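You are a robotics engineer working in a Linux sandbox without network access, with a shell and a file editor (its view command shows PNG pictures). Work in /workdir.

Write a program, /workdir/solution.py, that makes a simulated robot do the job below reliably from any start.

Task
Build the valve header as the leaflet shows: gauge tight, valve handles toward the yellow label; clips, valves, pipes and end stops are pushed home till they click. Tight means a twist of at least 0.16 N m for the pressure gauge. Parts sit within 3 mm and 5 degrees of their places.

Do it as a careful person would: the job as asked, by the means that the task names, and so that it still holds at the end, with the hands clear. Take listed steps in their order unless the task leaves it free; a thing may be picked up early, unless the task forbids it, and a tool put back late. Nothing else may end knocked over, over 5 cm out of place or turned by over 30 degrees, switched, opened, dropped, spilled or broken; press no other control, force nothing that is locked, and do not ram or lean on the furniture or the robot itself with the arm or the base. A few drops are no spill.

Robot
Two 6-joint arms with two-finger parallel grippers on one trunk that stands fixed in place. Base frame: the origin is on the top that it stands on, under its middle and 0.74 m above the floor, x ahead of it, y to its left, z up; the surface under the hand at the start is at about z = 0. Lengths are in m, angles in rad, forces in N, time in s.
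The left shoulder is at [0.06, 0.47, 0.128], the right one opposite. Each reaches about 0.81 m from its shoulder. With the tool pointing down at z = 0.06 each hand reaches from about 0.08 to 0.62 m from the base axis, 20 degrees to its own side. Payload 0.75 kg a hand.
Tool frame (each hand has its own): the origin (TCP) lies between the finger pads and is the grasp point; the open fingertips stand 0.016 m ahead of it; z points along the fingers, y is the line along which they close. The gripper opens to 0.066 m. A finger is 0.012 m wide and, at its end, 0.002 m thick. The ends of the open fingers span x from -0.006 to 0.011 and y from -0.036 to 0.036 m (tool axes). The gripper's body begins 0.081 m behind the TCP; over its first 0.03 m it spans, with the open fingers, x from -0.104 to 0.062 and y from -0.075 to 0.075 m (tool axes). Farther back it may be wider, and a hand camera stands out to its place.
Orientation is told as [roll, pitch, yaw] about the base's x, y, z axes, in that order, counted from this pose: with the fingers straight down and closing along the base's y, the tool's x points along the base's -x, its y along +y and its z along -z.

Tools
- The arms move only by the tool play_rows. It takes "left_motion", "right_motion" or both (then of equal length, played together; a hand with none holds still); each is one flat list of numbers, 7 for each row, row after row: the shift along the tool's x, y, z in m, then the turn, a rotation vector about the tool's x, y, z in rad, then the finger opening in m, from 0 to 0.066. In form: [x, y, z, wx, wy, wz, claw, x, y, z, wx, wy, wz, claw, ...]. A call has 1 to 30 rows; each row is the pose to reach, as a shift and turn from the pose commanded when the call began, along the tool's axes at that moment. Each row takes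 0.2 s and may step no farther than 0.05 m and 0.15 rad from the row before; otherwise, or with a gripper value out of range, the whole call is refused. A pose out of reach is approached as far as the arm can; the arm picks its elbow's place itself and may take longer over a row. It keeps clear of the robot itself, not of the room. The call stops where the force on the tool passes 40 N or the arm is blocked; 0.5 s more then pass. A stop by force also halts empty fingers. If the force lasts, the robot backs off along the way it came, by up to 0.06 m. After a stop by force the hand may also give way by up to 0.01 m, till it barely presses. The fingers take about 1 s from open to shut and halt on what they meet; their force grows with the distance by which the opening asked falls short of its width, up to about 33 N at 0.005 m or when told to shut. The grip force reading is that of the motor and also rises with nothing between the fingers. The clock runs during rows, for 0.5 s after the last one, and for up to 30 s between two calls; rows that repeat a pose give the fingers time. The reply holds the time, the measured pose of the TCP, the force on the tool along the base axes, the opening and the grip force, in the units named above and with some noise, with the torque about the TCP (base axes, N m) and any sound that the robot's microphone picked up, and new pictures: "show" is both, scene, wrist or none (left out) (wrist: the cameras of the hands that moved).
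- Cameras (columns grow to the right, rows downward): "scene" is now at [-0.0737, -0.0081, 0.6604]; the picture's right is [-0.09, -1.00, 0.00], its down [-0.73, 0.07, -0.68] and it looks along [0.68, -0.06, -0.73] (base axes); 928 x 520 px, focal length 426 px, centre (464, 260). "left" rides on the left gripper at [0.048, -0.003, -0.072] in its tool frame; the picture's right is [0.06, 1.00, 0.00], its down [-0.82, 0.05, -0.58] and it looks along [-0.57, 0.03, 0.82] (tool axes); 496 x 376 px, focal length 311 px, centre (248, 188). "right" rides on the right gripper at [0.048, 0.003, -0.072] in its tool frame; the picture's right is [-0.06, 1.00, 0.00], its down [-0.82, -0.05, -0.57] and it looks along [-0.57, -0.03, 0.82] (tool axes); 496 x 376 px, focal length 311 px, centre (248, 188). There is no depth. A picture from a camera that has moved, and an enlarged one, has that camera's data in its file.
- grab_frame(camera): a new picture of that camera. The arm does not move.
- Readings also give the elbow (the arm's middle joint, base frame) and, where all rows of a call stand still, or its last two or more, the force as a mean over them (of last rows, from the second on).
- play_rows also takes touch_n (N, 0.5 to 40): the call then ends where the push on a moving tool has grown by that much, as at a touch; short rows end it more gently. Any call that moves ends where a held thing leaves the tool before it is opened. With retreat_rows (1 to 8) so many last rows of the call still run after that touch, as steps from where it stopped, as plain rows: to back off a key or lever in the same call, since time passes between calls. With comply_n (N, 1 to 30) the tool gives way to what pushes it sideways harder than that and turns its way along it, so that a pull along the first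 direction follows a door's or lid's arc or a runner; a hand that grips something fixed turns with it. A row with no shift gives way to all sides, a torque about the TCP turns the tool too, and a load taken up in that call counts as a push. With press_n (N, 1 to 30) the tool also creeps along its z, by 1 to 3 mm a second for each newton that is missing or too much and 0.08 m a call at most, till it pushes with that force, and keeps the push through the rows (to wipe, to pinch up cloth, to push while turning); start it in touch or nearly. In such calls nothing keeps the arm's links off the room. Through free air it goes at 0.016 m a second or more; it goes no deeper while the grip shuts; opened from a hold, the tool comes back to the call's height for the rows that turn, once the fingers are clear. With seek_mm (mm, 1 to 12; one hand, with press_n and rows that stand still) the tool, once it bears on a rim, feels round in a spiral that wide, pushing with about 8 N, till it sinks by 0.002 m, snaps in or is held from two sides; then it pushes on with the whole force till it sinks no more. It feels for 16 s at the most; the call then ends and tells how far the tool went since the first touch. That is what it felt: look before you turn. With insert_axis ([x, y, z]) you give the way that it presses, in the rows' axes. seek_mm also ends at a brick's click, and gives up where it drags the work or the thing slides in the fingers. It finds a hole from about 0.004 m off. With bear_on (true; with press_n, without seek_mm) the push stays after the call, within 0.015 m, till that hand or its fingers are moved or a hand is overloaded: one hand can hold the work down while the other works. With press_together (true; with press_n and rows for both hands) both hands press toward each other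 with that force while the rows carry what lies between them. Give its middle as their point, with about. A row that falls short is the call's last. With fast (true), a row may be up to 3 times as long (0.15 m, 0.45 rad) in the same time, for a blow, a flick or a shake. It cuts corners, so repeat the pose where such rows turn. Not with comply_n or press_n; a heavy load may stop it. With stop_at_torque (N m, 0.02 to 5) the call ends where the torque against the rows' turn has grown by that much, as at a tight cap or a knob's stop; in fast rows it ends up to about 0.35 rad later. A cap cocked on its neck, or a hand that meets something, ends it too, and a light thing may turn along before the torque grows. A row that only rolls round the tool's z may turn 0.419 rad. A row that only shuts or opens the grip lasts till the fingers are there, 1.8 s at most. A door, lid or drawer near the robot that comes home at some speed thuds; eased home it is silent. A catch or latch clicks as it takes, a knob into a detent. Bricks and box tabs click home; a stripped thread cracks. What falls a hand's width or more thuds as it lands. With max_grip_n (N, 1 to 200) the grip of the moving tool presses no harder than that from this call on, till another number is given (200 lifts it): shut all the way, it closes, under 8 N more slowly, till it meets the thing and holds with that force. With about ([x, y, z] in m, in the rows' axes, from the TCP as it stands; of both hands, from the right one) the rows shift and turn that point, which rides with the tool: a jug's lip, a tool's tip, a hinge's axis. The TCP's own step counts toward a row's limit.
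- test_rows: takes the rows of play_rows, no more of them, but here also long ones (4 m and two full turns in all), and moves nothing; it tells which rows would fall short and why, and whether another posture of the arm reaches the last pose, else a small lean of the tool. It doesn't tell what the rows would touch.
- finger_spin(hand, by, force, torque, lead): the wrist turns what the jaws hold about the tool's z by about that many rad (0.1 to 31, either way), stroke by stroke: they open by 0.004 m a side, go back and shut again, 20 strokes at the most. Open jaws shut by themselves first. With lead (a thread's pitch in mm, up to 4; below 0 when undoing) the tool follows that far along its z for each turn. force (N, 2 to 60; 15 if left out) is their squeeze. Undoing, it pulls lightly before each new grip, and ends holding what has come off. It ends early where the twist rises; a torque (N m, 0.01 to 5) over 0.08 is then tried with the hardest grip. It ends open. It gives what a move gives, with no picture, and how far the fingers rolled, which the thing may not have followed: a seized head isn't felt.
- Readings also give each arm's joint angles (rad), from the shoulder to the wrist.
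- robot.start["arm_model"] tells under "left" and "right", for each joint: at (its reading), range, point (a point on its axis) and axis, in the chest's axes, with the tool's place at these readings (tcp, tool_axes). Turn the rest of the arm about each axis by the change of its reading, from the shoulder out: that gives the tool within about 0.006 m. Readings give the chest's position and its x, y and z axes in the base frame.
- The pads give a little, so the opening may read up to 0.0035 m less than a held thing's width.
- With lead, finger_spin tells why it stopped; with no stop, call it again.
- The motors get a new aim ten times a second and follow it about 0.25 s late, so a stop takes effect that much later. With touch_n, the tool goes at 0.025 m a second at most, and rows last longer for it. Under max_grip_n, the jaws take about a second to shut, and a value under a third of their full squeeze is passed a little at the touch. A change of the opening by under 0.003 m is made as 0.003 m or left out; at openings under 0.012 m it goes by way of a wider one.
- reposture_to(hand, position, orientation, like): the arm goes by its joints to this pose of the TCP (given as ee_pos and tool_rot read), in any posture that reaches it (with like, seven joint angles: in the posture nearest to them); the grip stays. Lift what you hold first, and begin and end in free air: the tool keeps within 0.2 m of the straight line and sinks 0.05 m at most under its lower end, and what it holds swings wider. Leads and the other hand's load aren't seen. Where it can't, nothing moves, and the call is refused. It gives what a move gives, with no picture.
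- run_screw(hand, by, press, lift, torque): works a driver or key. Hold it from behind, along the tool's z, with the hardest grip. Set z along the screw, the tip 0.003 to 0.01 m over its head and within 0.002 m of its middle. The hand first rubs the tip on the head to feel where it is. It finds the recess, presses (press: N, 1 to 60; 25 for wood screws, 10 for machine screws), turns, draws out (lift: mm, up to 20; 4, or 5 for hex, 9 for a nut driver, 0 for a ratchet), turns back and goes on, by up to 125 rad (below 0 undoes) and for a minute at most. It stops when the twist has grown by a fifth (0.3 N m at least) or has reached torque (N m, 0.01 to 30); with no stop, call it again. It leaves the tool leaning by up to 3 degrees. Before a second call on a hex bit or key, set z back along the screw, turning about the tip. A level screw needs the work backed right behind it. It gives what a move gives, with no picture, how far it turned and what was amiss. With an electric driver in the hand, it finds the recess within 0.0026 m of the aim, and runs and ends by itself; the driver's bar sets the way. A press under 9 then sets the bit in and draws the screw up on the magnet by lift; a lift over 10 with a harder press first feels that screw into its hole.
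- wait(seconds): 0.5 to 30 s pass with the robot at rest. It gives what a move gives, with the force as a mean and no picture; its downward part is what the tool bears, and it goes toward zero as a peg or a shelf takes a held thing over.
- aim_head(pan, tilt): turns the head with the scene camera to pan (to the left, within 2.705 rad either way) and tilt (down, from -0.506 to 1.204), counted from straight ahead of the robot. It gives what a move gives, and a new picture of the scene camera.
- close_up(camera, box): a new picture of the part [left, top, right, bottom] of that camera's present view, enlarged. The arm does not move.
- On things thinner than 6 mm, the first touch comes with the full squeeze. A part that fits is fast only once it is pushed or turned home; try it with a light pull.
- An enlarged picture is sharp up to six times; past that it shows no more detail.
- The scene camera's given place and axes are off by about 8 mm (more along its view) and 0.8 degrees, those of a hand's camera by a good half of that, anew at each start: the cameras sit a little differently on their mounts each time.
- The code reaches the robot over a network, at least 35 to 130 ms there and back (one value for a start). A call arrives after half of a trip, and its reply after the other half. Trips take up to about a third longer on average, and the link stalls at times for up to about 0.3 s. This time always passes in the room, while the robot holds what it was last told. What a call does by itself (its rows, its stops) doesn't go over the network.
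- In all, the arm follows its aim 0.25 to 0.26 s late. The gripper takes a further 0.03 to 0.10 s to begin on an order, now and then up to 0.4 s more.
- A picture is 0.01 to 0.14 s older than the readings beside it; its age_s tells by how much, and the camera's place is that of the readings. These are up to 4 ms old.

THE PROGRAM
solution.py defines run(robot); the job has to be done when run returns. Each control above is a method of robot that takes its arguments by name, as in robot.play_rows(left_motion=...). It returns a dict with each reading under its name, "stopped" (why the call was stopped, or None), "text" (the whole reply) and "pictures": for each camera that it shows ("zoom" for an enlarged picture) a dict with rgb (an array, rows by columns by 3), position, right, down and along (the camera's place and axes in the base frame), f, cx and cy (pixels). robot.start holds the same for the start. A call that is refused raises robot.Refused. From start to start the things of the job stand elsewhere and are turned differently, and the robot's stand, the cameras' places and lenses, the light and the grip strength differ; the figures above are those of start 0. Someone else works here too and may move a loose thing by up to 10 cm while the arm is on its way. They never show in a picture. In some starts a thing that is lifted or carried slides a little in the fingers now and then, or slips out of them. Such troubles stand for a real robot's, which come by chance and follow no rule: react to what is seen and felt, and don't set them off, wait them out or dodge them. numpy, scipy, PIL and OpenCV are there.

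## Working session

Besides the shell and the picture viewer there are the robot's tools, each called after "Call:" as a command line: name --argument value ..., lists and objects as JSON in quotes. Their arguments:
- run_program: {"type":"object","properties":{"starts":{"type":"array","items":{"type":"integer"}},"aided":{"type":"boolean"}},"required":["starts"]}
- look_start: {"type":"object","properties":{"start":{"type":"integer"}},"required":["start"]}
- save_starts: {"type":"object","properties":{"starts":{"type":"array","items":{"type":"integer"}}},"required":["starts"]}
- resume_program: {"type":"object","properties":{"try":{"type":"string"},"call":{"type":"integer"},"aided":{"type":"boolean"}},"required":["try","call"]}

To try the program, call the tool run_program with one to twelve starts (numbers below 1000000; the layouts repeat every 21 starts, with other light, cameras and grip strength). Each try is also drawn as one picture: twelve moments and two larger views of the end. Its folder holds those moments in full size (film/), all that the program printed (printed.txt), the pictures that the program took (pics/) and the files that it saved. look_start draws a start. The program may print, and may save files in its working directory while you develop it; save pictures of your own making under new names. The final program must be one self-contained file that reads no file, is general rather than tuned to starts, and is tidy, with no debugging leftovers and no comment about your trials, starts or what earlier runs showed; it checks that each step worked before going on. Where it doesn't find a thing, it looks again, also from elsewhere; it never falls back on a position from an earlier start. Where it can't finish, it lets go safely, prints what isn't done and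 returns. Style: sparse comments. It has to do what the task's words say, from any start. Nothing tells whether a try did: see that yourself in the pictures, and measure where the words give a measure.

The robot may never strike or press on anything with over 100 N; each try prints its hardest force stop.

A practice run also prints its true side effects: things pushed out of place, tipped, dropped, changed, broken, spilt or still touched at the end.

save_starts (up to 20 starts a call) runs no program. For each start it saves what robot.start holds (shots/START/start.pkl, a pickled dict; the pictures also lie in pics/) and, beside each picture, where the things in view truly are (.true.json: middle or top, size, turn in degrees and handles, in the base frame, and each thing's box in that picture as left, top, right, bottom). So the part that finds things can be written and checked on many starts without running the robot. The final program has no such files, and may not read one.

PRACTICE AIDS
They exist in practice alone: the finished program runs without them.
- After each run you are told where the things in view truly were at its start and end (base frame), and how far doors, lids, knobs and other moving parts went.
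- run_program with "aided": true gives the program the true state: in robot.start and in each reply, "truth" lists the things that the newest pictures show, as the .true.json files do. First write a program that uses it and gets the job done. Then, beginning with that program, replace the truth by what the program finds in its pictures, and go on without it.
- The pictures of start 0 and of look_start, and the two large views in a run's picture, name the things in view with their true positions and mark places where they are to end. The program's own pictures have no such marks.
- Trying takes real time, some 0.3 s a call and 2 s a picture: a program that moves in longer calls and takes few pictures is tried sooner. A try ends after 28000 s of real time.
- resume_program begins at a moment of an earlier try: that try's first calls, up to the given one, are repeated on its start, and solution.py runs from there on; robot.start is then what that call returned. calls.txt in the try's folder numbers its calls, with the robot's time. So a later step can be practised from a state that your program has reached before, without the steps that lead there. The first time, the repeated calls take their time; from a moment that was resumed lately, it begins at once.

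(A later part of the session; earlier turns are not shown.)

Call:
run_program --starts '[64,67,68,73,75,77,78,79]' --aided true

```text
start 64: the program ran to its end; ended at 427 s after 213 calls; force stops 0; side effects: none; picture: runs/046_start64/film.png
truly, at the start (base frame, m): brass header middle [0.598, -0.046, 0.037], turned -62.0 degrees; saddle clip middle [0.577, -0.353, 0.024], turned -30.0 degrees; saddle clip middle [0.592, 0.163, 0.024], turned -121.0 degrees; pressure gauge middle [0.608, 0.233, 0.025], turned -43.0 degrees; red push-fit valve middle [0.545, -0.236, 0.024], turned -165.0 degrees; white push-fit valve middle [0.508, -0.343, 0.024], turned 70.0 degrees; blue push-fit valve middle [0.312, -0.276, 0.021], turned -145.0 degrees; red pipe length middle [0.52, 0.185, 0.057], turned 90.0 degrees; white pipe length middle [0.445, 0.185, 0.057], turned 90.0 degrees; blue pipe length middle [0.37, 0.185, 0.057], turned 90.0 degrees; red end stop middle [0.458, -0.373, 0.025], turned -87.0 degrees; white end stop middle [0.485, 0.283, 0.025], turned 134.0 degrees; blue end stop middle [0.435, -0.433, 0.011], turned 125.0 degrees; leaflet middle [0.199, -0.009, 0.133], turned 92.0 degrees; header mount middle [0.425, -0.05, 0.042], turned 90.0 degrees; valve header board middle [0.485, -0.05, 0.016], turned 90.0 degrees
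truly, at the end (base frame, m): brass header middle [0.424, -0.06, 0.066], turned 90.0 degrees; saddle clip middle [0.424, -0.175, 0.068], turned -89.0 degrees; saddle clip middle [0.592, 0.163, 0.024], turned -121.0 degrees; pressure gauge middle [0.608, 0.233, 0.025], turned -43.0 degrees; red push-fit valve middle [0.545, -0.236, 0.024], turned -165.0 degrees; white push-fit valve middle [0.508, -0.343, 0.024], turned 70.0 degrees; blue push-fit valve middle [0.311, -0.276, 0.021], turned -145.0 degrees; red pipe length middle [0.52, 0.185, 0.057], turned 90.0 degrees; white pipe length middle [0.445, 0.185, 0.057], turned 90.0 degrees; blue pipe length middle [0.37, 0.185, 0.057], turned 90.0 degrees; red end stop middle [0.458, -0.373, 0.025], turned -87.0 degrees; white end stop middle [0.485, 0.283, 0.025], turned 133.0 degrees; blue end stop middle [0.435, -0.433, 0.011], turned 125.0 degrees; scrap tray middle [0.3, 0.395, 0.013], turned 90.0 degrees

start 67: the program ran to its end; ended at 228 s after 124 calls; force stops 0; side effects: none; picture: runs/046_start67/film.png
truly, at the start (base frame, m): brass header middle [0.575, 0.041, 0.039], turned 90.0 degrees; saddle clip middle [0.639, -0.181, 0.016], turned -70.0 degrees; saddle clip middle [0.563, 0.321, 0.024], turned -178.0 degrees; pressure gauge middle [0.519, 0.201, 0.025], turned -136.0 degrees; red push-fit valve middle [0.632, -0.005, 0.024], turned -43.0 degrees; white push-fit valve middle [0.499, -0.244, 0.024], turned -42.0 degrees; blue push-fit valve middle [0.328, 0.11, 0.023], turned -179.0 degrees; red pipe length middle [0.52, 0.285, 0.057], turned 90.0 degrees; white pipe length middle [0.445, 0.285, 0.057], turned 90.0 degrees; blue pipe length middle [0.37,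 0.285, 0.057], turned 90.0 degrees; red end stop middle [0.642, -0.252, 0.025], turned -25.0 degrees; white end stop middle [0.41, 0.282, 0.025], turned 90.0 degrees; blue end stop middle [0.497, -0.322, 0.012], turned 179.0 degrees; leaflet middle [0.167, 0.143, 0.133], turned 93.0 degrees; header mount middle [0.425, 0.05, 0.042], turned 90.0 degrees; valve header board middle [0.485, 0.05, 0.016], turned 90.0 degrees
truly, at the end (base frame, m): brass header middle [0.424, 0.04, 0.066], turned 90.0 degrees; saddle clip middle [0.64, -0.181, 0.016], turned -70.0 degrees; saddle clip middle [0.425, 0.174, 0.068], turned 90.0 degrees; pressure gauge middle [0.516, 0.199, 0.025], turned -143.0 degrees; red push-fit valve middle [0.632, -0.005, 0.024], turned -43.0 degrees; white push-fit valve middle [0.499, -0.244, 0.024], turned -42.0 degrees; blue push-fit valve middle [0.328, 0.11, 0.023], turned -179.0 degrees; red pipe length middle [0.52, 0.285, 0.057], turned 90.0 degrees; white pipe length middle [0.445, 0.285, 0.057], turned 90.0 degrees; blue pipe length middle [0.37, 0.285, 0.057], turned 90.0 degrees; red end stop middle [0.642, -0.252, 0.025], turned -25.0 degrees; white end stop middle [0.41, 0.282, 0.025], turned 90.0 degrees; blue end stop middle [0.497, -0.322, 0.012], turned 179.0 degrees; scrap tray middle [0.3, 0.495, 0.013], turned 90.0 degrees

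start 68: the program ran to its end; ended at 226 s after 123 calls; force stops 0; side effects: none; picture: runs/046_start68/film.png
truly, at the start (base frame, m): brass header middle [0.575, 0.041, 0.039], turned 90.0 degrees; saddle clip middle [0.502, -0.154, 0.024], turned -70.0 degrees; saddle clip middle [0.595, 0.316, 0.024], turned 104.0 degrees; pressure gauge middle [0.628, 0.165, 0.025], turned -95.0 degrees; red push-fit valve middle [0.528, -0.098, 0.024], turned -52.0 degrees; white push-fit valve middle [0.522, -0.226, 0.024], turned -173.0 degrees; blue push-fit valve middle [0.332, -0.124, 0.023], turned -179.0 degrees; red pipe length middle [0.52, 0.285, 0.057], turned 90.0 degrees; white pipe length middle [0.445, 0.285, 0.057], turned 90.0 degrees; blue pipe length middle [0.37, 0.285, 0.057], turned 90.0 degrees; red end stop middle [0.39, -0.35, 0.011], turned 122.0 degrees; white end stop middle [0.491, 0.331, 0.025], turned 103.0 degrees; blue end stop middle [0.641, -0.268, 0.025], turned 21.0 degrees; header mount middle [0.425, 0.05, 0.042], turned 90.0 degrees; leaflet middle [0.203, 0.12, 0.133], turned 90.0 degrees; valve header board middle [0.485, 0.05, 0.016], turned 90.0 degrees
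truly, at the end (base frame, m): brass header middle [0.425, 0.041, 0.066], turned 90.0 degrees; saddle clip middle [0.425, -0.075, 0.068], turned -90.0 degrees; saddle clip middle [0.595, 0.316, 0.024], turned 104.0 degrees; pressure gauge middle [0.628, 0.165, 0.025], turned -95.0 degrees; red push-fit valve middle [0.524, -0.092, 0.024], turned -29.0 degrees; white push-fit valve middle [0.522, -0.226, 0.024], turned -173.0 degrees; blue push-fit valve middle [0.332, -0.124, 0.023], turned -179.0 degrees; red pipe length middle [0.52, 0.285, 0.057], turned 90.0 degrees; white pipe length middle [0.445, 0.285, 0.057], turned 90.0 degrees; blue pipe length middle [0.37, 0.285, 0.057], turned 90.0 degrees; red end stop middle [0.39, -0.35, 0.011], turned 122.0 degrees; white end stop middle [0.491, 0.331, 0.025], turned 103.0 degrees; blue end stop middle [0.641, -0.268, 0.025], turned 21.0 degrees; scrap tray middle [0.3, 0.495, 0.013], turned 90.0 degrees

start 73: the program ran to its end; ended at 313 s after 159 calls; force stops 0; side effects: none; picture: runs/046_start73/film.png
truly, at the start (base frame, m): brass header middle [0.629, -0.014, 0.039], turned -99.0 degrees; saddle clip middle [0.452, -0.242, 0.024], turned -57.0 degrees; saddle clip middle [0.599, 0.246, 0.024], turned 175.0 degrees; pressure gauge middle [0.585, 0.19, 0.025], turned -117.0 degrees; red push-fit valve middle [0.387, -0.255, 0.024], turned -75.0 degrees; white push-fit valve middle [0.561, -0.248, 0.024], turned 127.0 degrees; blue push-fit valve middle [0.331, -0.124, 0.024], turned 80.0 degrees; red pipe length middle [0.52, 0.285, 0.057], turned 90.0 degrees; white pipe length middle [0.445, 0.285, 0.057], turned 90.0 degrees; blue pipe length middle [0.37, 0.285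, 0.057], turned 90.0 degrees; red end stop middle [0.445, -0.313, 0.011], turned -26.0 degrees; white end stop middle [0.53, 0.378, 0.025], turned -107.0 degrees; blue end stop middle [0.253, -0.349, 0.012], turned -41.0 degrees; leaflet middle [0.173, 0.05, 0.133], turned 93.0 degrees; header mount middle [0.425, 0.05, 0.042], turned 90.0 degrees; scrap tray middle [0.3, 0.495, 0.013], turned 90.0 degrees
truly, at the end (base frame, m): brass header middle [0.425, 0.041, 0.066], turned 90.0 degrees; saddle clip middle [0.424, -0.075, 0.068], turned -90.0 degrees; saddle clip middle [0.599, 0.246, 0.024], turned 175.0 degrees; pressure gauge middle [0.585, 0.19, 0.025], turned -117.0 degrees; red push-fit valve middle [0.387, -0.255, 0.024], turned -75.0 degrees; white push-fit valve middle [0.561, -0.248, 0.024], turned 127.0 degrees; blue push-fit valve middle [0.331, -0.124, 0.024], turned 80.0 degrees; red pipe length middle [0.52, 0.285, 0.057], turned 90.0 degrees; white pipe length middle [0.445, 0.285, 0.057], turned 90.0 degrees; blue pipe length middle [0.37, 0.285, 0.057], turned 90.0 degrees; red end stop middle [0.445, -0.313, 0.011], turned -26.0 degrees; white end stop middle [0.53, 0.378, 0.025], turned -107.0 degrees; blue end stop middle [0.253, -0.349, 0.012], turned -41.0 degrees; scrap tray middle [0.3, 0.495, 0.013], turned 90.0 degrees

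start 75: the program ran to its end; ended at 338 s after 160 calls; force stops 0; side effects: none; picture: runs/046_start75/film.png
truly, at the start (base frame, m): brass header middle [0.615, -0.001, 0.039], turned -97.0 degrees; saddle clip middle [0.621, -0.244, 0.024], turned -169.0 degrees; saddle clip middle [0.6, 0.19, 0.024], turned 90.0 degrees; pressure gauge middle [0.635, 0.252, 0.025], turned -42.0 degrees; red push-fit valve middle [0.515, -0.311, 0.025], turned 82.0 degrees; white push-fit valve middle [0.515, -0.242, 0.024], turned -119.0 degrees; blue push-fit valve middle [0.344, -0.251, 0.024], turned -155.0 degrees; red pipe length middle [0.52, 0.185, 0.057], turned 90.0 degrees; white pipe length middle [0.445, 0.185, 0.057], turned 90.0 degrees; blue pipe length middle [0.37, 0.185, 0.057], turned 90.0 degrees; red end stop middle [0.671, -0.313, 0.011], turned -117.0 degrees; white end stop middle [0.526, 0.237, 0.025], turned 19.0 degrees; blue end stop middle [0.539, -0.374, 0.025], turned -83.0 degrees; leaflet middle [0.187, -0.023, 0.133], turned 87.0 degrees; header mount middle [0.425, -0.05, 0.042], turned 90.0 degrees; valve header board middle [0.485, -0.05, 0.016], turned 90.0 degrees
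truly, at the end (base frame, m): brass header middle [0.425, -0.058, 0.066], turned 90.0 degrees; saddle clip middle [0.621, -0.244, 0.024], turned -169.0 degrees; saddle clip middle [0.426, 0.075, 0.068], turned 90.0 degrees; pressure gauge middle [0.635, 0.252, 0.025], turned -43.0 degrees; red push-fit valve middle [0.513, -0.311, 0.024], turned 78.0 degrees; white push-fit valve middle [0.515, -0.242, 0.024], turned -119.0 degrees; blue push-fit valve middle [0.344, -0.251, 0.024], turned -155.0 degrees; red pipe length middle [0.52, 0.185, 0.057], turned 90.0 degrees; white pipe length middle [0.445, 0.185, 0.057], turned 90.0 degrees; blue pipe length middle [0.37, 0.185, 0.057], turned 90.0 degrees; red end stop middle [0.671, -0.313, 0.011], turned -117.0 degrees; white end stop middle [0.526, 0.237, 0.025], turned 19.0 degrees; blue end stop middle [0.539, -0.374, 0.025], turned -83.0 degrees; scrap tray middle [0.3, 0.395, 0.013], turned 90.0 degrees

start 77: the program ran to its end; ended at 333 s after 145 calls; force stops 0; side effects: none; picture: runs/046_start77/film.png
truly, at the start (base frame, m): brass header middle [0.575, 0.041, 0.039], turned 90.0 degrees; saddle clip middle [0.538, -0.205, 0.024], turned -61.0 degrees; saddle clip middle [0.636, 0.033, 0.016], turned -89.0 degrees; pressure gauge middle [0.562, 0.341, 0.025], turned -59.0 degrees; red push-fit valve middle [0.517, -0.154, 0.024], turned -103.0 degrees; white push-fit valve middle [0.449, -0.242, 0.024], turned 135.0 degrees; blue push-fit valve middle [0.395, -0.174, 0.024], turned -168.0 degrees; red pipe length middle [0.52, 0.285, 0.057], turned 90.0 degrees; white pipe length middle [0.445, 0.285, 0.057], turned 90.0 degrees; blue pipe length middle [0.37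, 0.285, 0.057], turned 90.0 degrees; red end stop middle [0.552, -0.281, 0.025], turned -88.0 degrees; white end stop middle [0.474, 0.377, 0.025], turned 122.0 degrees; blue end stop middle [0.489, -0.336, 0.011], turned -59.0 degrees; leaflet middle [0.179, 0.019, 0.133], turned 84.0 degrees; header mount middle [0.425, 0.05, 0.042], turned 90.0 degrees; valve header board middle [0.485, 0.05, 0.016], turned 90.0 degrees
truly, at the end (base frame, m): brass header middle [0.426, 0.04, 0.066], turned 90.0 degrees; saddle clip middle [0.538, -0.205, 0.024], turned -61.0 degrees; saddle clip middle [0.426, 0.174, 0.068], turned 90.0 degrees; pressure gauge middle [0.562, 0.341, 0.025], turned -59.0 degrees; red push-fit valve middle [0.517, -0.154, 0.024], turned -103.0 degrees; white push-fit valve middle [0.449, -0.242, 0.024], turned 135.0 degrees; blue push-fit valve middle [0.395, -0.174, 0.024], turned -168.0 degrees; red pipe length middle [0.52, 0.285, 0.057], turned 90.0 degrees; white pipe length middle [0.445, 0.285, 0.057], turned 90.0 degrees; blue pipe length middle [0.37, 0.285, 0.057], turned 90.0 degrees; red end stop middle [0.552, -0.281, 0.025], turned -88.0 degrees; white end stop middle [0.474, 0.377, 0.025], turned 122.0 degrees; blue end stop middle [0.489, -0.336, 0.011], turned -59.0 degrees; scrap tray middle [0.3, 0.495, 0.013], turned 90.0 degrees

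start 78: the program ran to its end; ended at 225 s after 132 calls; force stops 0; side effects: none; picture: runs/046_start78/film.png
truly, at the start (base frame, m): brass header middle [0.575, -0.009, 0.039], turned 90.0 degrees; saddle clip middle [0.445, -0.221, 0.024], turned -97.0 degrees; saddle clip middle [0.595, 0.194, 0.024], turned 96.0 degrees; pressure gauge middle [0.579, 0.294, 0.025], turned -105.0 degrees; red push-fit valve middle [0.525, -0.181, 0.024], turned -17.0 degrees; white push-fit valve middle [0.626, -0.148, 0.024], turned -28.0 degrees; blue push-fit valve middle [0.332, -0.239, 0.024], turned 59.0 degrees; red pipe length middle [0.52, 0.235, 0.057], turned 90.0 degrees; white pipe length middle [0.445, 0.235, 0.057], turned 90.0 degrees; blue pipe length middle [0.37, 0.235, 0.057], turned 90.0 degrees; red end stop middle [0.327, -0.366, 0.011], turned -77.0 degrees; white end stop middle [0.488, 0.283, 0.025], turned -12.0 degrees; blue end stop middle [0.685, -0.278, 0.011], turned 71.0 degrees; leaflet middle [0.193, 0.015, 0.133], turned 91.0 degrees; header mount middle [0.425, 0.0, 0.042], turned 90.0 degrees; valve header board middle [0.485, 0.0, 0.016], turned 90.0 degrees
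truly, at the end (base frame, m): brass header middle [0.426, -0.011, 0.066], turned 90.0 degrees; saddle clip middle [0.426, -0.126, 0.068], turned -90.0 degrees; saddle clip middle [0.595, 0.194, 0.024], turned 96.0 degrees; pressure gauge middle [0.579, 0.294, 0.025], turned -105.0 degrees; red push-fit valve middle [0.525, -0.181, 0.024], turned -17.0 degrees; white push-fit valve middle [0.626, -0.148, 0.024], turned -28.0 degrees; blue push-fit valve middle [0.332, -0.239, 0.024], turned 59.0 degrees; red pipe length middle [0.52, 0.235, 0.057], turned 90.0 degrees; white pipe length middle [0.445, 0.235, 0.057], turned 90.0 degrees; blue pipe length middle [0.37, 0.235, 0.057], turned 90.0 degrees; red end stop middle [0.327, -0.366, 0.011], turned -77.0 degrees; white end stop middle [0.488, 0.283, 0.025], turned -12.0 degrees; blue end stop middle [0.685, -0.278, 0.011], turned 71.0 degrees; scrap tray middle [0.3, 0.445, 0.013], turned 90.0 degrees

start 79: the program ran to its end; ended at 252 s after 134 calls; force stops 0; side effects: none; picture: runs/046_start79/film.png
truly, at the start (base frame, m): brass header middle [0.575, 0.041, 0.039], turned 90.0 degrees; saddle clip middle [0.561, -0.244, 0.024], turned 123.0 degrees; saddle clip middle [0.573, 0.271, 0.024], turned -101.0 degrees; pressure gauge middle [0.599, 0.326, 0.025], turned 47.0 degrees; red push-fit valve middle [0.512, -0.07, 0.024], turned 152.0 degrees; white push-fit valve middle [0.428, -0.222, 0.024], turned -83.0 degrees; blue push-fit valve middle [0.309, -0.02, 0.02], turned 149.0 degrees; red pipe length middle [0.52, 0.285, 0.057], turned 90.0 degrees; white pipe length middle [0.445, 0.285, 0.057], turned 90.0 degrees; blue pipe length middle [0.37, 0.285,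 0.057], turned 90.0 degrees; red end stop middle [0.642, -0.13, 0.025], turned -180.0 degrees; white end stop middle [0.468, 0.45, 0.011], turned 112.0 degrees; blue end stop middle [0.338, -0.275, 0.025], turned -53.0 degrees; leaflet middle [0.168, -0.048, 0.133], turned 88.0 degrees; header mount middle [0.425, 0.05, 0.042], turned 90.0 degrees; valve header board middle [0.485, 0.05, 0.016], turned 90.0 degrees
truly, at the end (base frame, m): brass header middle [0.426, 0.04, 0.066], turned 90.0 degrees; saddle clip middle [0.561, -0.244, 0.024], turned 123.0 degrees; saddle clip middle [0.425, 0.174, 0.068], turned -90.0 degrees; pressure gauge middle [0.599, 0.326, 0.025], turned 47.0 degrees; red push-fit valve middle [0.511, -0.069, 0.024], turned 157.0 degrees; white push-fit valve middle [0.428, -0.222, 0.024], turned -83.0 degrees; blue push-fit valve middle [0.309, -0.02, 0.02], turned 149.0 degrees; red pipe length middle [0.52, 0.285, 0.057], turned 90.0 degrees; white pipe length middle [0.445, 0.285, 0.057], turned 90.0 degrees; blue pipe length middle [0.37, 0.285, 0.057], turned 90.0 degrees; red end stop middle [0.642, -0.13, 0.025], turned -180.0 degrees; white end stop middle [0.468, 0.45, 0.011], turned 112.0 degrees; blue end stop middle [0.338, -0.275, 0.025], turned -53.0 degrees; scrap tray middle [0.3, 0.495, 0.013], turned 90.0 degrees
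```

```bash
cd /workdir; dev/F 046; for d in runs/046*; do echo $d; grep -E "\] plan|\]  put" $d/log.txt | cut -c1-150; done
```

```text
== 046_start64 [213] END t=426 real=476 robot=311
[53] PRINT header: the header does not lie as thought
[63] PRINT header: the header does not lie as thought
[87] PRINT header: the header does not lie as thought
[98] PRINT header: the header does not lie as thought
[108] PRINT header: the header does not lie as thought
[119] PRINT header: the header does not lie as thought
[128] PRINT header: the header does not lie as thought
taps: he1 fc1 
== 046_start67 [124] END t=228 real=320 robot=218
[54] PRINT header: the header does not lie as thought
taps: he2 fc3 
== 046_start68 [123] END t=226 real=300 robot=190
[39] PRINT header: the grip on the header missed
[48] PRINT header: the header does not lie as thought
[55] PRINT header: the header does not lie as thought
taps: he1 fc1 
== 046_start73 [159] END t=312 real=400 robot=259
taps: he1 fc1 
== 046_start75 [160] END t=337 real=406 robot=262
[49] PRINT header: the header does not lie as thought
[57] PRINT header: the header does not lie as thought
[101] PRINT header: the header does not lie as thought
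taps: he1 fc1 
== 046_start77 [145] END t=332 real=446 robot=267
[86] PRINT first clip: the first clip is not to be seen
[93] PRINT first clip: the first clip is not to be seen
taps: he1 he1 fc2 
== 046_start78 [132] END t=223 real=304 robot=206
[42] PRINT header: the grip on the header missed
taps: he2 fc2 
== 046_start79 [134] END t=252 real=317 robot=205
[39] PRINT header: the header does not lie as thought
taps: he1 fc1 
runs/046_start64
[30] plan header right w 15.8 firm False cost 25.2 z [ 6.7  1.9 -7.2] at [585.3 -49.6  28.7] [  0. -48.   0.] 40s
[46] plan header right w 15.8 firm False cost 17.1 z [ 6.9 -0.1 -7.2] at [586.6 -89.3  27.8] [-32. -32.   0.] 3s
[59] plan header right w 15.8 firm True cost 18.8 z [ 5.   5.  -7.1] at [ 614.1 -136.    27.7] False 2s
[67] plan header right w 15.8 firm False cost 17.7 z [ 3.4  6.2 -7. ] at [583.3 -88.2  27. ] [-24. -48.   0.] 2s
[84] plan header right w 15.8 firm False cost 11.8 z [ 1.1  3.6 -9.3] at [ 564.6 -131.    31.1] [ 16. -88.   0.] 3s
[91] plan header right w 15.8 firm True cost 13.2 z [ 7.   0.7 -7.1] at [ 572.5 -121.1   28.6] False 5s
[104] plan header right w 15.8 firm False cost 13.8 z [ 3.7  0.3 -9.3] at [ 606.4 -168.4   26.4] [-16. -56.   0.] 2s
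[112] plan header right w 15.8 firm True cost 16.1 z [ 7.   0.6 -7.2] at [ 576.2 -121.7   27. ] False 2s
[124] plan header right w 15.8 firm False cost 12.0 z [ 3.7 -0.6 -9.3] at [ 568.8 -120.4   32.2] [  16. -104.    0.] 2s
[133] plan header right w 15.8 firm True cost 16.6 z [ 4.5  5.5 -7.1] at [ 572.5 -121.1   28.7] False 2s
[144]  put False [ 543. -480.   16.] z [-1.7  6.9 -7. ] 0s
[153] plan header right w 25.4 firm True cost 1.9 z [ 3.9  0.  -9.2] at [ 539.1 -479.    15.4] False 1s
[163]  put True [413.8 -51.5  57.5] z [-0.   3.8 -9.2] 0s
[184] plan first clip right w 45.0 firm True cost 0.0 z [ -0.   -0.2 -10. ] at [ 571.4 -352.1   26.4] False 2s
[195]  put True [ 416.9 -176.8   58.5] z [ -0.1  -0.1 -10. ] 0s
runs/046_start67
[34] plan header right w 15.8 firm False cost 11.1 z [ 5.   4.9 -7.1] at [570.6  26.9  30.8] [ -24. -184.    0.] 4s
[48] plan header right w 15.8 firm True cost 5.1 z [ 1.8  6.8 -7.1] at [ 544.7 -152.3   28.5] False 1s
[60] plan header right w 15.8 firm True cost 6.8 z [ 6.8  1.9 -7.1] at [ 548.1 -149.9   30.3] False 2s
[71]  put True [422.5  30.5  57.5] z [ 6.8  1.8 -7.1] 0s
[90] plan first clip left w 45.0 firm True cost 0.0 z [  0.1  -0.  -10. ] at [559.8 300.6  26.1] False 3s
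[100]  put True [422.7 155.8  58.5] z [ -0.   0. -10.] 0s
runs/046_start68
[31] plan header left w 15.8 firm False cost 9.7 z [ 1.8 -6.8 -7.1] at [574.1  60.8  30.3] [-56.  56.   0.] 8s
[44] plan header left w 15.8 firm False cost 13.3 z [ 3.6 -6.1 -7.1] at [576.7  60.9  29.7] [-16.  96.   0.] 3s
[52] plan header right w 15.8 firm False cost 9.2 z [ 3.5  6.1 -7.1] at [575.9   4.9  29.8] [   0. -200.    0.] 2s
[58] plan header left w 15.8 firm False cost 11.4 z [ 3.6 -6.2 -7. ] at [574.3  61.   29.4] [-56.  56.   0.] 1s
[72] plan header left w 25.4 firm True cost 5.4 z [-0.  -5.5 -8.3] at [524.1 122.   29.5] False 2s
[82]  put True [426.1  61.9  57.5] z [-0.1 -5.6 -8.3] 0s
[96] plan first clip right w 45.0 firm True cost 0.4 z [-0.7  1.9 -9.8] at [ 504.5 -140.7   26.1] False 5s
[106]  put True [427.6 -63.4  58.5] z [ 0.   1.9 -9.8] 0s
runs/046_start73
[32] plan header left w 15.8 firm False cost 26.1 z [ 7.5 -3.4 -5.7] at [626.2 -11.6  30.3] [-104.   24.    0.] 32s
[47] plan header right w 15.8 firm False cost 27.4 z [ 6.9  0.8 -7.2] at [528.2  14.9  30.4] [-16. -56.   0.] 15s
[63] plan header right w 15.8 firm False cost 20.2 z [ 3.5  1.5 -9.3] at [506.  -31.9  27.8] [  0. -48.   0.] 10s
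[80] plan header right w 15.8 firm True cost 16.3 z [ 7.1  1.3 -6.9] at [499.4 -73.2  28.4] False 2s
[91]  put False [ 522.9 -360.8   16. ] z [ 0.   7.1 -7.1] 0s
[101] plan header right w 15.8 firm True cost 8.1 z [ 1.8 -6.8 -7.1] at [ 520.2 -359.4   16.2] False 1s
[111]  put True [425.1  59.   57.5] z [ 6.1  3.5 -7.1] 0s
[132] plan first clip right w 45.0 firm True cost 0.3 z [-1.   1.6 -9.8] at [ 450.6 -233.3   26.1] False 2s
[142]  put True [424.9 -66.3  58.5] z [ 0.1  2.  -9.8] 0s
runs/046_start75
[30] plan header right w 15.8 firm False cost 22.2 z [ 8.4  3.7 -3.9] at [605.9   3.6  30.4] [ -24. -168.    0.] 31s
[45] plan header right w 15.8 firm True cost 15.5 z [ 4.   5.8 -7.1] at [ 573.1 -155.6   26.6] False 3s
[53] plan header right w 15.8 firm False cost 20.6 z [ 4.1  0.7 -9.1] at [ 580.4 -101.9   26.8] [ -8. -96.   0.] 11s
[61] plan header right w 15.8 firm False cost 16.7 z [ 4.  -0.3 -9.2] at [ 575.  -158.3   26.7] [ -8. -24.   0.] 2s
[77] plan header right w 15.8 firm True cost 14.4 z [ 4.   0.8 -9.1] at [ 564.9 -171.5   25.9] False 2s
[88]  put False [ 542.9 -460.8   16. ] z [-0.   3.8 -9.3] 1s
[97] plan header right w 25.4 firm True cost 0.8 z [ 3.7 -1.  -9.2] at [ 539.7 -459.9   14.1] False 1s
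[107] plan header right w 25.4 firm True cost 1.8 z [ 3.6 -1.  -9.3] at [ 539.1 -455.3   17.1] False 1s
[118]  put True [419.1 -42.3  57.5] z [-0.1  3.8 -9.2] 0s
[133] plan first clip left w 45.0 firm True cost 1.0 z [ 0.1 -3.8 -9.3] at [590.1 200.6  26.1] False 2s
[143]  put True [417.4  83.   58.5] z [ 0.1 -3.8 -9.2] 0s
runs/046_start77
[30] plan header left w 15.8 firm False cost 5.9 z [ 6.8 -1.8 -7.1] at [567.4  52.   30.4] [-56.  56.   0.] 7s
[46] plan header left w 25.4 firm True cost 3.9 z [-0.1 -5.5 -8.4] at [508.4 104.1  26.3] False 2s
[57]  put True [418.9  53.8  57.5] z [-0.  -5.5 -8.3] 0s
[83] plan first clip left w 30.4 firm False cost 14.8 z [ 6.8 -1.8 -7.1] at [614.4  37.6  26.1] False 5s
[90] plan first clip left w 28.0 firm False cost 20.4 z [ 5.9 -2.2 -7.7] at [630.2  38.2  18.7] False 30s
[97] plan first clip left w 36.0 firm False cost 22.9 z [ 5.1 -4.4 -7.4] at [630.3  38.2  18.6] False 27s
[108]  put False [540. 460.   0.] z [ 4.1 -7.2 -5.5] 2s
[116] plan first clip left w 45.0 firm True cost 0.0 z [  0.1  -0.  -10. ] at [541.6 459.9  13.7] False 2s
[126]  put True [417.8 179.1  58.5] z [  0.  -0. -10.] 0s
runs/046_start78
[32] plan header left w 15.8 firm False cost 13.0 z [ 6.7 -1.8 -7.2] at [580.1  14.7  30.7] [-56.  56.   0.] 7s
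[50] plan header left w 15.8 firm False cost 14.6 z [ 6.  -3.5 -7.2] at [582.   13.7  29.6] [-64.  64.   0.] 2s
[67] plan header left w 15.8 firm True cost 9.5 z [ 6.1 -3.5 -7.1] at [517.8  73.6  29.5] False 1s
[77]  put True [432.5  16.9  57.5] z [ 6.1 -3.5 -7.1] 0s
[100] plan first clip right w 45.0 firm True cost 0.0 z [  0.1  -0.  -10. ] at [ 452.3 -203.9   26.2] False 2s
[111]  put True [ 432.9 -108.4   58.5] z [ -0.   0. -10.] 0s
runs/046_start79
[32] plan header left w 15.8 firm False cost 11.5 z [ 3.4 -6.1 -7.1] at [565.4  47.6  30.5] [-8. 48.  0.] 7s
[46] plan header left w 15.8 firm False cost 11.3 z [ 6.7 -1.9 -7.2] at [565.6  47.6  30.4] [-8. 48.  0.] 2s
[62] plan header left w 15.8 firm True cost 9.7 z [ 7.9 -2.4 -5.7] at [551.8  83.6  27.9] False 2s
[72]  put True [417.8  51.3  57.5] z [ 8.  -2.2 -5.6] 0s
[86] plan first clip left w 30.4 firm False cost 9.8 z [  0.    0.1 -10. ] at [565.  271.5  26.1] False 5s
[98]  put False [560. 460.   0.] z [  0.1   0.  -10. ] 4s
[106] plan first clip left w 45.0 firm True cost 0.0 z [  0.1  -0.  -10. ] at [560.8 460.1  13.6] False 2s
[117]  put True [418.2 176.6  58.5] z [  0.1  -0.  -10. ] 0s
```

```bash
cd /workdir; ls; wc -l src/*.py; cat src/e_bench.py
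```

```text
__pycache__
dev
mk.sh
pics
runs
shots
solution.py
src
start0
view
   233 src/a_geom.py
   148 src/b_parts.py
   265 src/c_vision.py
   121 src/d_arm.py
   205 src/e_bench.py
   276 src/f_hand.py
   355 src/g_plan.py
   258 src/h_eyes.py
   498 src/i_job.py
  2359 total


# ---------------------------------------------------------------- the bench

TABLE = np.array([[200., -550], [690, 550]])
FOUND, SURE = .48, .65


class Bench:
    """Where everything is, as last seen."""

    def __init__(self):
        self.board = self.mount = None
        self.clutter = []
        self.parts = make_parts()

    def __getitem__(self, name):
        return next(p for p in self.parts if p.name == name)

    def base(self):
        return None if self.board is None else BOARD.at(self.board) + MOUNT.at(self.mount)

    def shape(self, *without):
        placed = [p.shape.at(p.T) for p in self.parts if p.T is not None and p not in without]
        return join([self.base()] + self.clutter + placed)

    def ground(self, P):
        if self.board is None:
            return BOARD_TOP + 0 * P[..., 0]
        x, y, _ = apply(inv(self.board), P).T
        on_board = (BOARD_X[0] < x) & (x < BOARD_X[1]) & (np.abs(y) < BOARD_Y)
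        return BOARD_TOP * on_board + 16 * ((np.abs(x) < 55) & (np.abs(y) < 170))

    def on_table(self, p, slack=0):
        inside = (p[:2] > TABLE[0] - slack).all() and (p[:2] < TABLE[1] + slack).all()
        return inside and all(leaflet.distance(p[None]).min() > 25 for leaflet in self.clutter[:1])

    def straddles(self, part, T):
        return np.ptp(self.ground(apply(T, part.skin))) > 0

    def tipped(self, part, T):
        """How a part at T comes to rest, hanging over an edge if need be."""
        for _ in range(3):
            c, P = part.centre(T), apply(T, part.skin)
            lift = np.c_[np.ones(len(P)), np.cross(P - c, Z)[:, :2]]
            z, *w = linprog([1, 0, 0], -lift, P[:, 2] - self.ground(P), bounds=[(None, None), (-.2, .2), (-.2, .2)]).x
            T = shifted(turn([*w, 0], c) @ T, z * Z)
        return T

    def settled(self, part, T, ray):
        """The pose T, slid along the line of sight till the part lies on what is under it."""
        under = self.base().only(self.base().kind == BOX).near(part.centre(T), part.radius + 40)
        step = ray / abs(ray[2])
        P = apply(T, part.skin)
        for s in np.arange(P[:, 2].min() + 1, -30, -.5):
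            if under.distance(P + s * step).min(initial=9) > (-3.5 if s > P[:, 2].min() else -1.3):
                break
        return shifted(T, (s - 1) * step)


class Search:
    """Looks for a part in one view, by the colours that the known things leave unexplained."""

    def __init__(self, view, bench, part, hidden=None, near=None):
        self.view, self.bench, self.part, self.near = view, bench, part, near
        self.known = join([bench.shape(part), hidden])
        self.cell = max(1.4, part.radius / 22)
        far = view.depth(view.on_level(view.size / 2, 20)) if near is None else max(view.depth(near), 60)
        self.scale = max(1., self.cell * view.f / far)
        size = tuple(np.round(view.size / self.scale).astype(int))
        cells = (np.dstack(np.meshgrid(*map(np.arange, size))) + .5) * self.scale
        P = view.on_level(cells, 25)[..., :2]
        table = (view.rays(cells)[..., 2] < 0) & (P > TABLE[0] - 60).all(-1) & (P < TABLE[1] + 60).all(-1) | (near is not None)
        self.maps = {s: cv2.resize(view.stuff[s], size, interpolation=cv2.INTER_AREA) * table for s in part.stuffs}
        self.free = np.ones(size[::-1], np.float32)
        if self.known is not None:
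            k = self.known
            top = k.hulls()[..., 2].max(1)
            flat = (k.stuff == WOOD) | ((top < BOARD_TOP + 18) & (k.half.max(1) > 60) & (k.half.max(1) < 200))
            self.free -= view.paint(k.only(~flat), self.scale)
            for s in self.maps:
                same = (k.stuff == s) | ((s == GREY) & (k.stuff == BLACK))
                self.maps[s] *= self.free * (1 - cv2.dilate(view.paint(k.only(same), self.scale), np.ones((3, 3))))
        self.any = np.max(list(self.maps.values()), 0)

    def seeds(self):
        view, near, blur = self.view, self.near, self.part.radius / self.cell / 2.5
        heat = np.prod([cv2.GaussianBlur(m, (0, 0), blur) for m in self.maps.values()], 0) ** (1 / len(self.maps))
        if len(self.maps) == 1:
            heat = heat - cv2.GaussianBlur(self.any, (0, 0), 2.5 * blur)
        rows, columns = np.nonzero((heat == cv2.dilate(heat, np.ones((int(3 * blur) | 1,) * 2))) & (heat > .02))
        out = []
        for i in np.argsort(-heat[rows, columns]):
            uv = (np.array([columns[i], rows[i]]) + .5) * self.scale - .5
            p = view.on_level(uv, 25)
            if view.rays(uv)[2] < 0 and self.bench.on_table(p, self.part.radius / 4) and (near is None or norm((p - near)[:2]) < self.part.radius + 15):
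                out.append(uv)
        return out[:4]

    def match(self, T, reach):
        """How well the colours agree with the part at T, at the best shift within reach cells."""
        view, shape = self.view, self.part.shape.at(T)
        uv = (view.project(shape.hulls().reshape(-1, 3)) + .5) / self.scale - .5
        lo = np.maximum(np.floor(uv.min(0)) - 3, -reach).astype(int)
        hi = np.minimum(np.ceil(uv.max(0)) + 4, np.array(self.free.shape[::-1]) + reach).astype(int)
        if (hi - lo).min() < 4:
            return -1., np.zeros(2)
        grid = np.dstack(np.meshgrid(np.arange(lo[0], hi[0]), np.arange(lo[1], hi[1])))
        first, far = shape.cast(view.eye, view.eye + view.rays((grid.reshape(-1, 2) + .5) * self.scale - .5))
        label = np.where(np.isfinite(far), shape.stuff[first], -1).reshape(grid.shape[:2])
        inside = (label >= 0) & (label < WOOD)
        rim = (cv2.dilate((label >= 0).astype(np.uint8), np.ones((7, 7))) > 0) & (label < 0)

        def total(image, template):
            window = cv2.warpAffine(image, np.c_[np.eye(2), reach - lo], tuple(hi - lo + 2 * reach), flags=cv2.INTER_NEAREST)
            return cv2.matchTemplate(window, template.astype(np.float32), cv2.TM_CCORR)

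        score = sum(total(m, label == s) for s, m in self.maps.items()) - .25 * total(self.free, inside)
        shown = inside.sum() if reach else .3 * inside.sum() + .7 * total(self.free, inside)
        score = score / (shown + 1) - .6 * total(self.any, rim) / (rim.sum() + 1)
        _, best, _, at = cv2.minMaxLoc(score.astype(np.float32))
        return best, (np.array(at) - reach) * self.scale

    def placed(self, rest, uv):
        height = self.part.centre(rest)[2]
        level = self.bench.ground(self.view.on_level(uv, BOARD_TOP + height))
        return shifted(rest, self.view.on_level(uv, level + height) - height * Z)

    def variants(self, T):
        """T, and how else the part may lie and look much the same: by an edge, or one spigot on."""
        part, out = self.part, [T]
        if part.kind == 'header':
            return [T @ pose(y * Y) for y in (0, -55, 55)]
        ray = part.centre(T) - self.view.eye
        T = turn(part.lean(T), part.centre(T)) @ T
        for v in (0 * X, 9 * X, -9 * X, 9 * Y, -9 * Y):
            if self.bench.straddles(part, shifted(T, v)):
                levels = [shifted(T, (z - part.foot(T)) * Z) for z in (0, BOARD_TOP)]
                for A in levels + [shifted(self.bench.tipped(part, shifted(T, v)), -v)]:
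                    A = shifted(A, (part.centre(A) - part.centre(T))[2] * (ray / ray[2] - Z))
                    if all(angle(A[2, :3], B[2, :3]) > 5 * DEG or abs(part.foot(A) - part.foot(B)) > 10 for B in out):
                        out.append(A)
        return out

    def polish(self, T, shift=2., spin=7., tilt=1.5):
        """The part's pose near T, and how sure that is."""
        part = self.part
        tilt = max(tilt, 7 * (part.radius < 100 and norm(part.lean(T)) > 5 * DEG))
        S = leeway([shift, shift, .3 if self.view.eye[2] > 500 else 1.2], [tilt, tilt, spin])
        fit = Fit([self.view], part.shape, T, S, self.known, part.middle, tries=200)
        return fit.score + .6 * self.match(fit.T, 0)[0] - .002 * fit.x @ fit.x - self.oddness(fit.T), fit.T

    def oddness(self, T):
        """How far a pose leans, lies inside other things or hangs in the air."""
        part = self.part
        leaning = .17 * ramp(norm(part.lean(T)), 4 * DEG, 10 * DEG)
        if self.known is None or part.kind == 'pipe':
            return leaning
        inside = self.known.near(part.centre(T), part.radius).distance(apply(T, part.skin)).min(0, initial=0)
        return leaning + 1.5 * ramp(inside, -3, -6).mean() + .15 * (9 < part.foot(T) - self.bench.ground(part.centre(T)) < 19)

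    def visible(self, T):
        P = apply(T, self.part.skin)
        return np.mean((self.known.cast(self.view.eye, P)[1] > .985) & self.view.inside(self.view.project(P)))

    def candidates(self):
        """The best pose at each likely place, the surest first."""
        step = 7.5 if self.part.radius > 100 else 15
        places = []
        for uv in self.seeds():
            matches = [(*self.match(self.placed(rest, uv), 16), rest) for rest in self.part.lying(step)]
            places.append(sorted(((s, self.placed(rest, uv + shift)) for s, shift, rest in matches), key=lambda g: -g[0]))
        least, out = max([.08] + [.4 * guesses[0][0] for guesses in places]), []
        for guesses in places:
            chosen = []
            for score, T in guesses:
                alike = [C for C in chosen if norm(C[2, :3] - T[2, :3]) < .1]
                if score > max(least, .55 * guesses[0][0]) and len(alike) < 2 and all(unlike(self.part, T, C) > 1 for C in chosen):
                    chosen.append(T)
            poses = [A for i, T in enumerate(chosen) for A in (self.variants(T) if i < 3 else [T])]
            out.append(surest(self.polish(T, self.cell * 1.5, step / 2) for T in poses))
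        return sorted((f for f in out if f[1] is not None and self.bench.on_table(self.part.centre(f[1]))), key=lambda f: -f[0])

    def find(self):
        """The surest pose; a part that fits badly may lean on something."""
        score, T = surest(self.candidates())
        if .2 < score < .6:
            leaning = surest(self.polish(T, 3, 10, 14) for _ in range(3))
            if leaning[0] > score:
                return leaning
        return score, T

    def explained(self, T):
        """How much of the picture's edges a pose accounts for."""
        return Fit([self.view], self.part.shape, T, leeway(.2, .2), self.known, self.part.middle, False).explained


def surest(found):
    return max(found, key=lambda f: f[0], default=(0., None))


def unlike(part, A, B):
    """How far two poses of a part differ; 1 is 10 mm or 35 degrees."""
    turned = np.arccos(np.clip((np.einsum('ij,nij->n', A[:3, :3], (B @ part.twins)[:, :3, :3]).max() - 1) / 2, -1, 1))
    return max(norm(part.centre(A) - part.centre(B)) / 10, turned / (35 * DEG))
```

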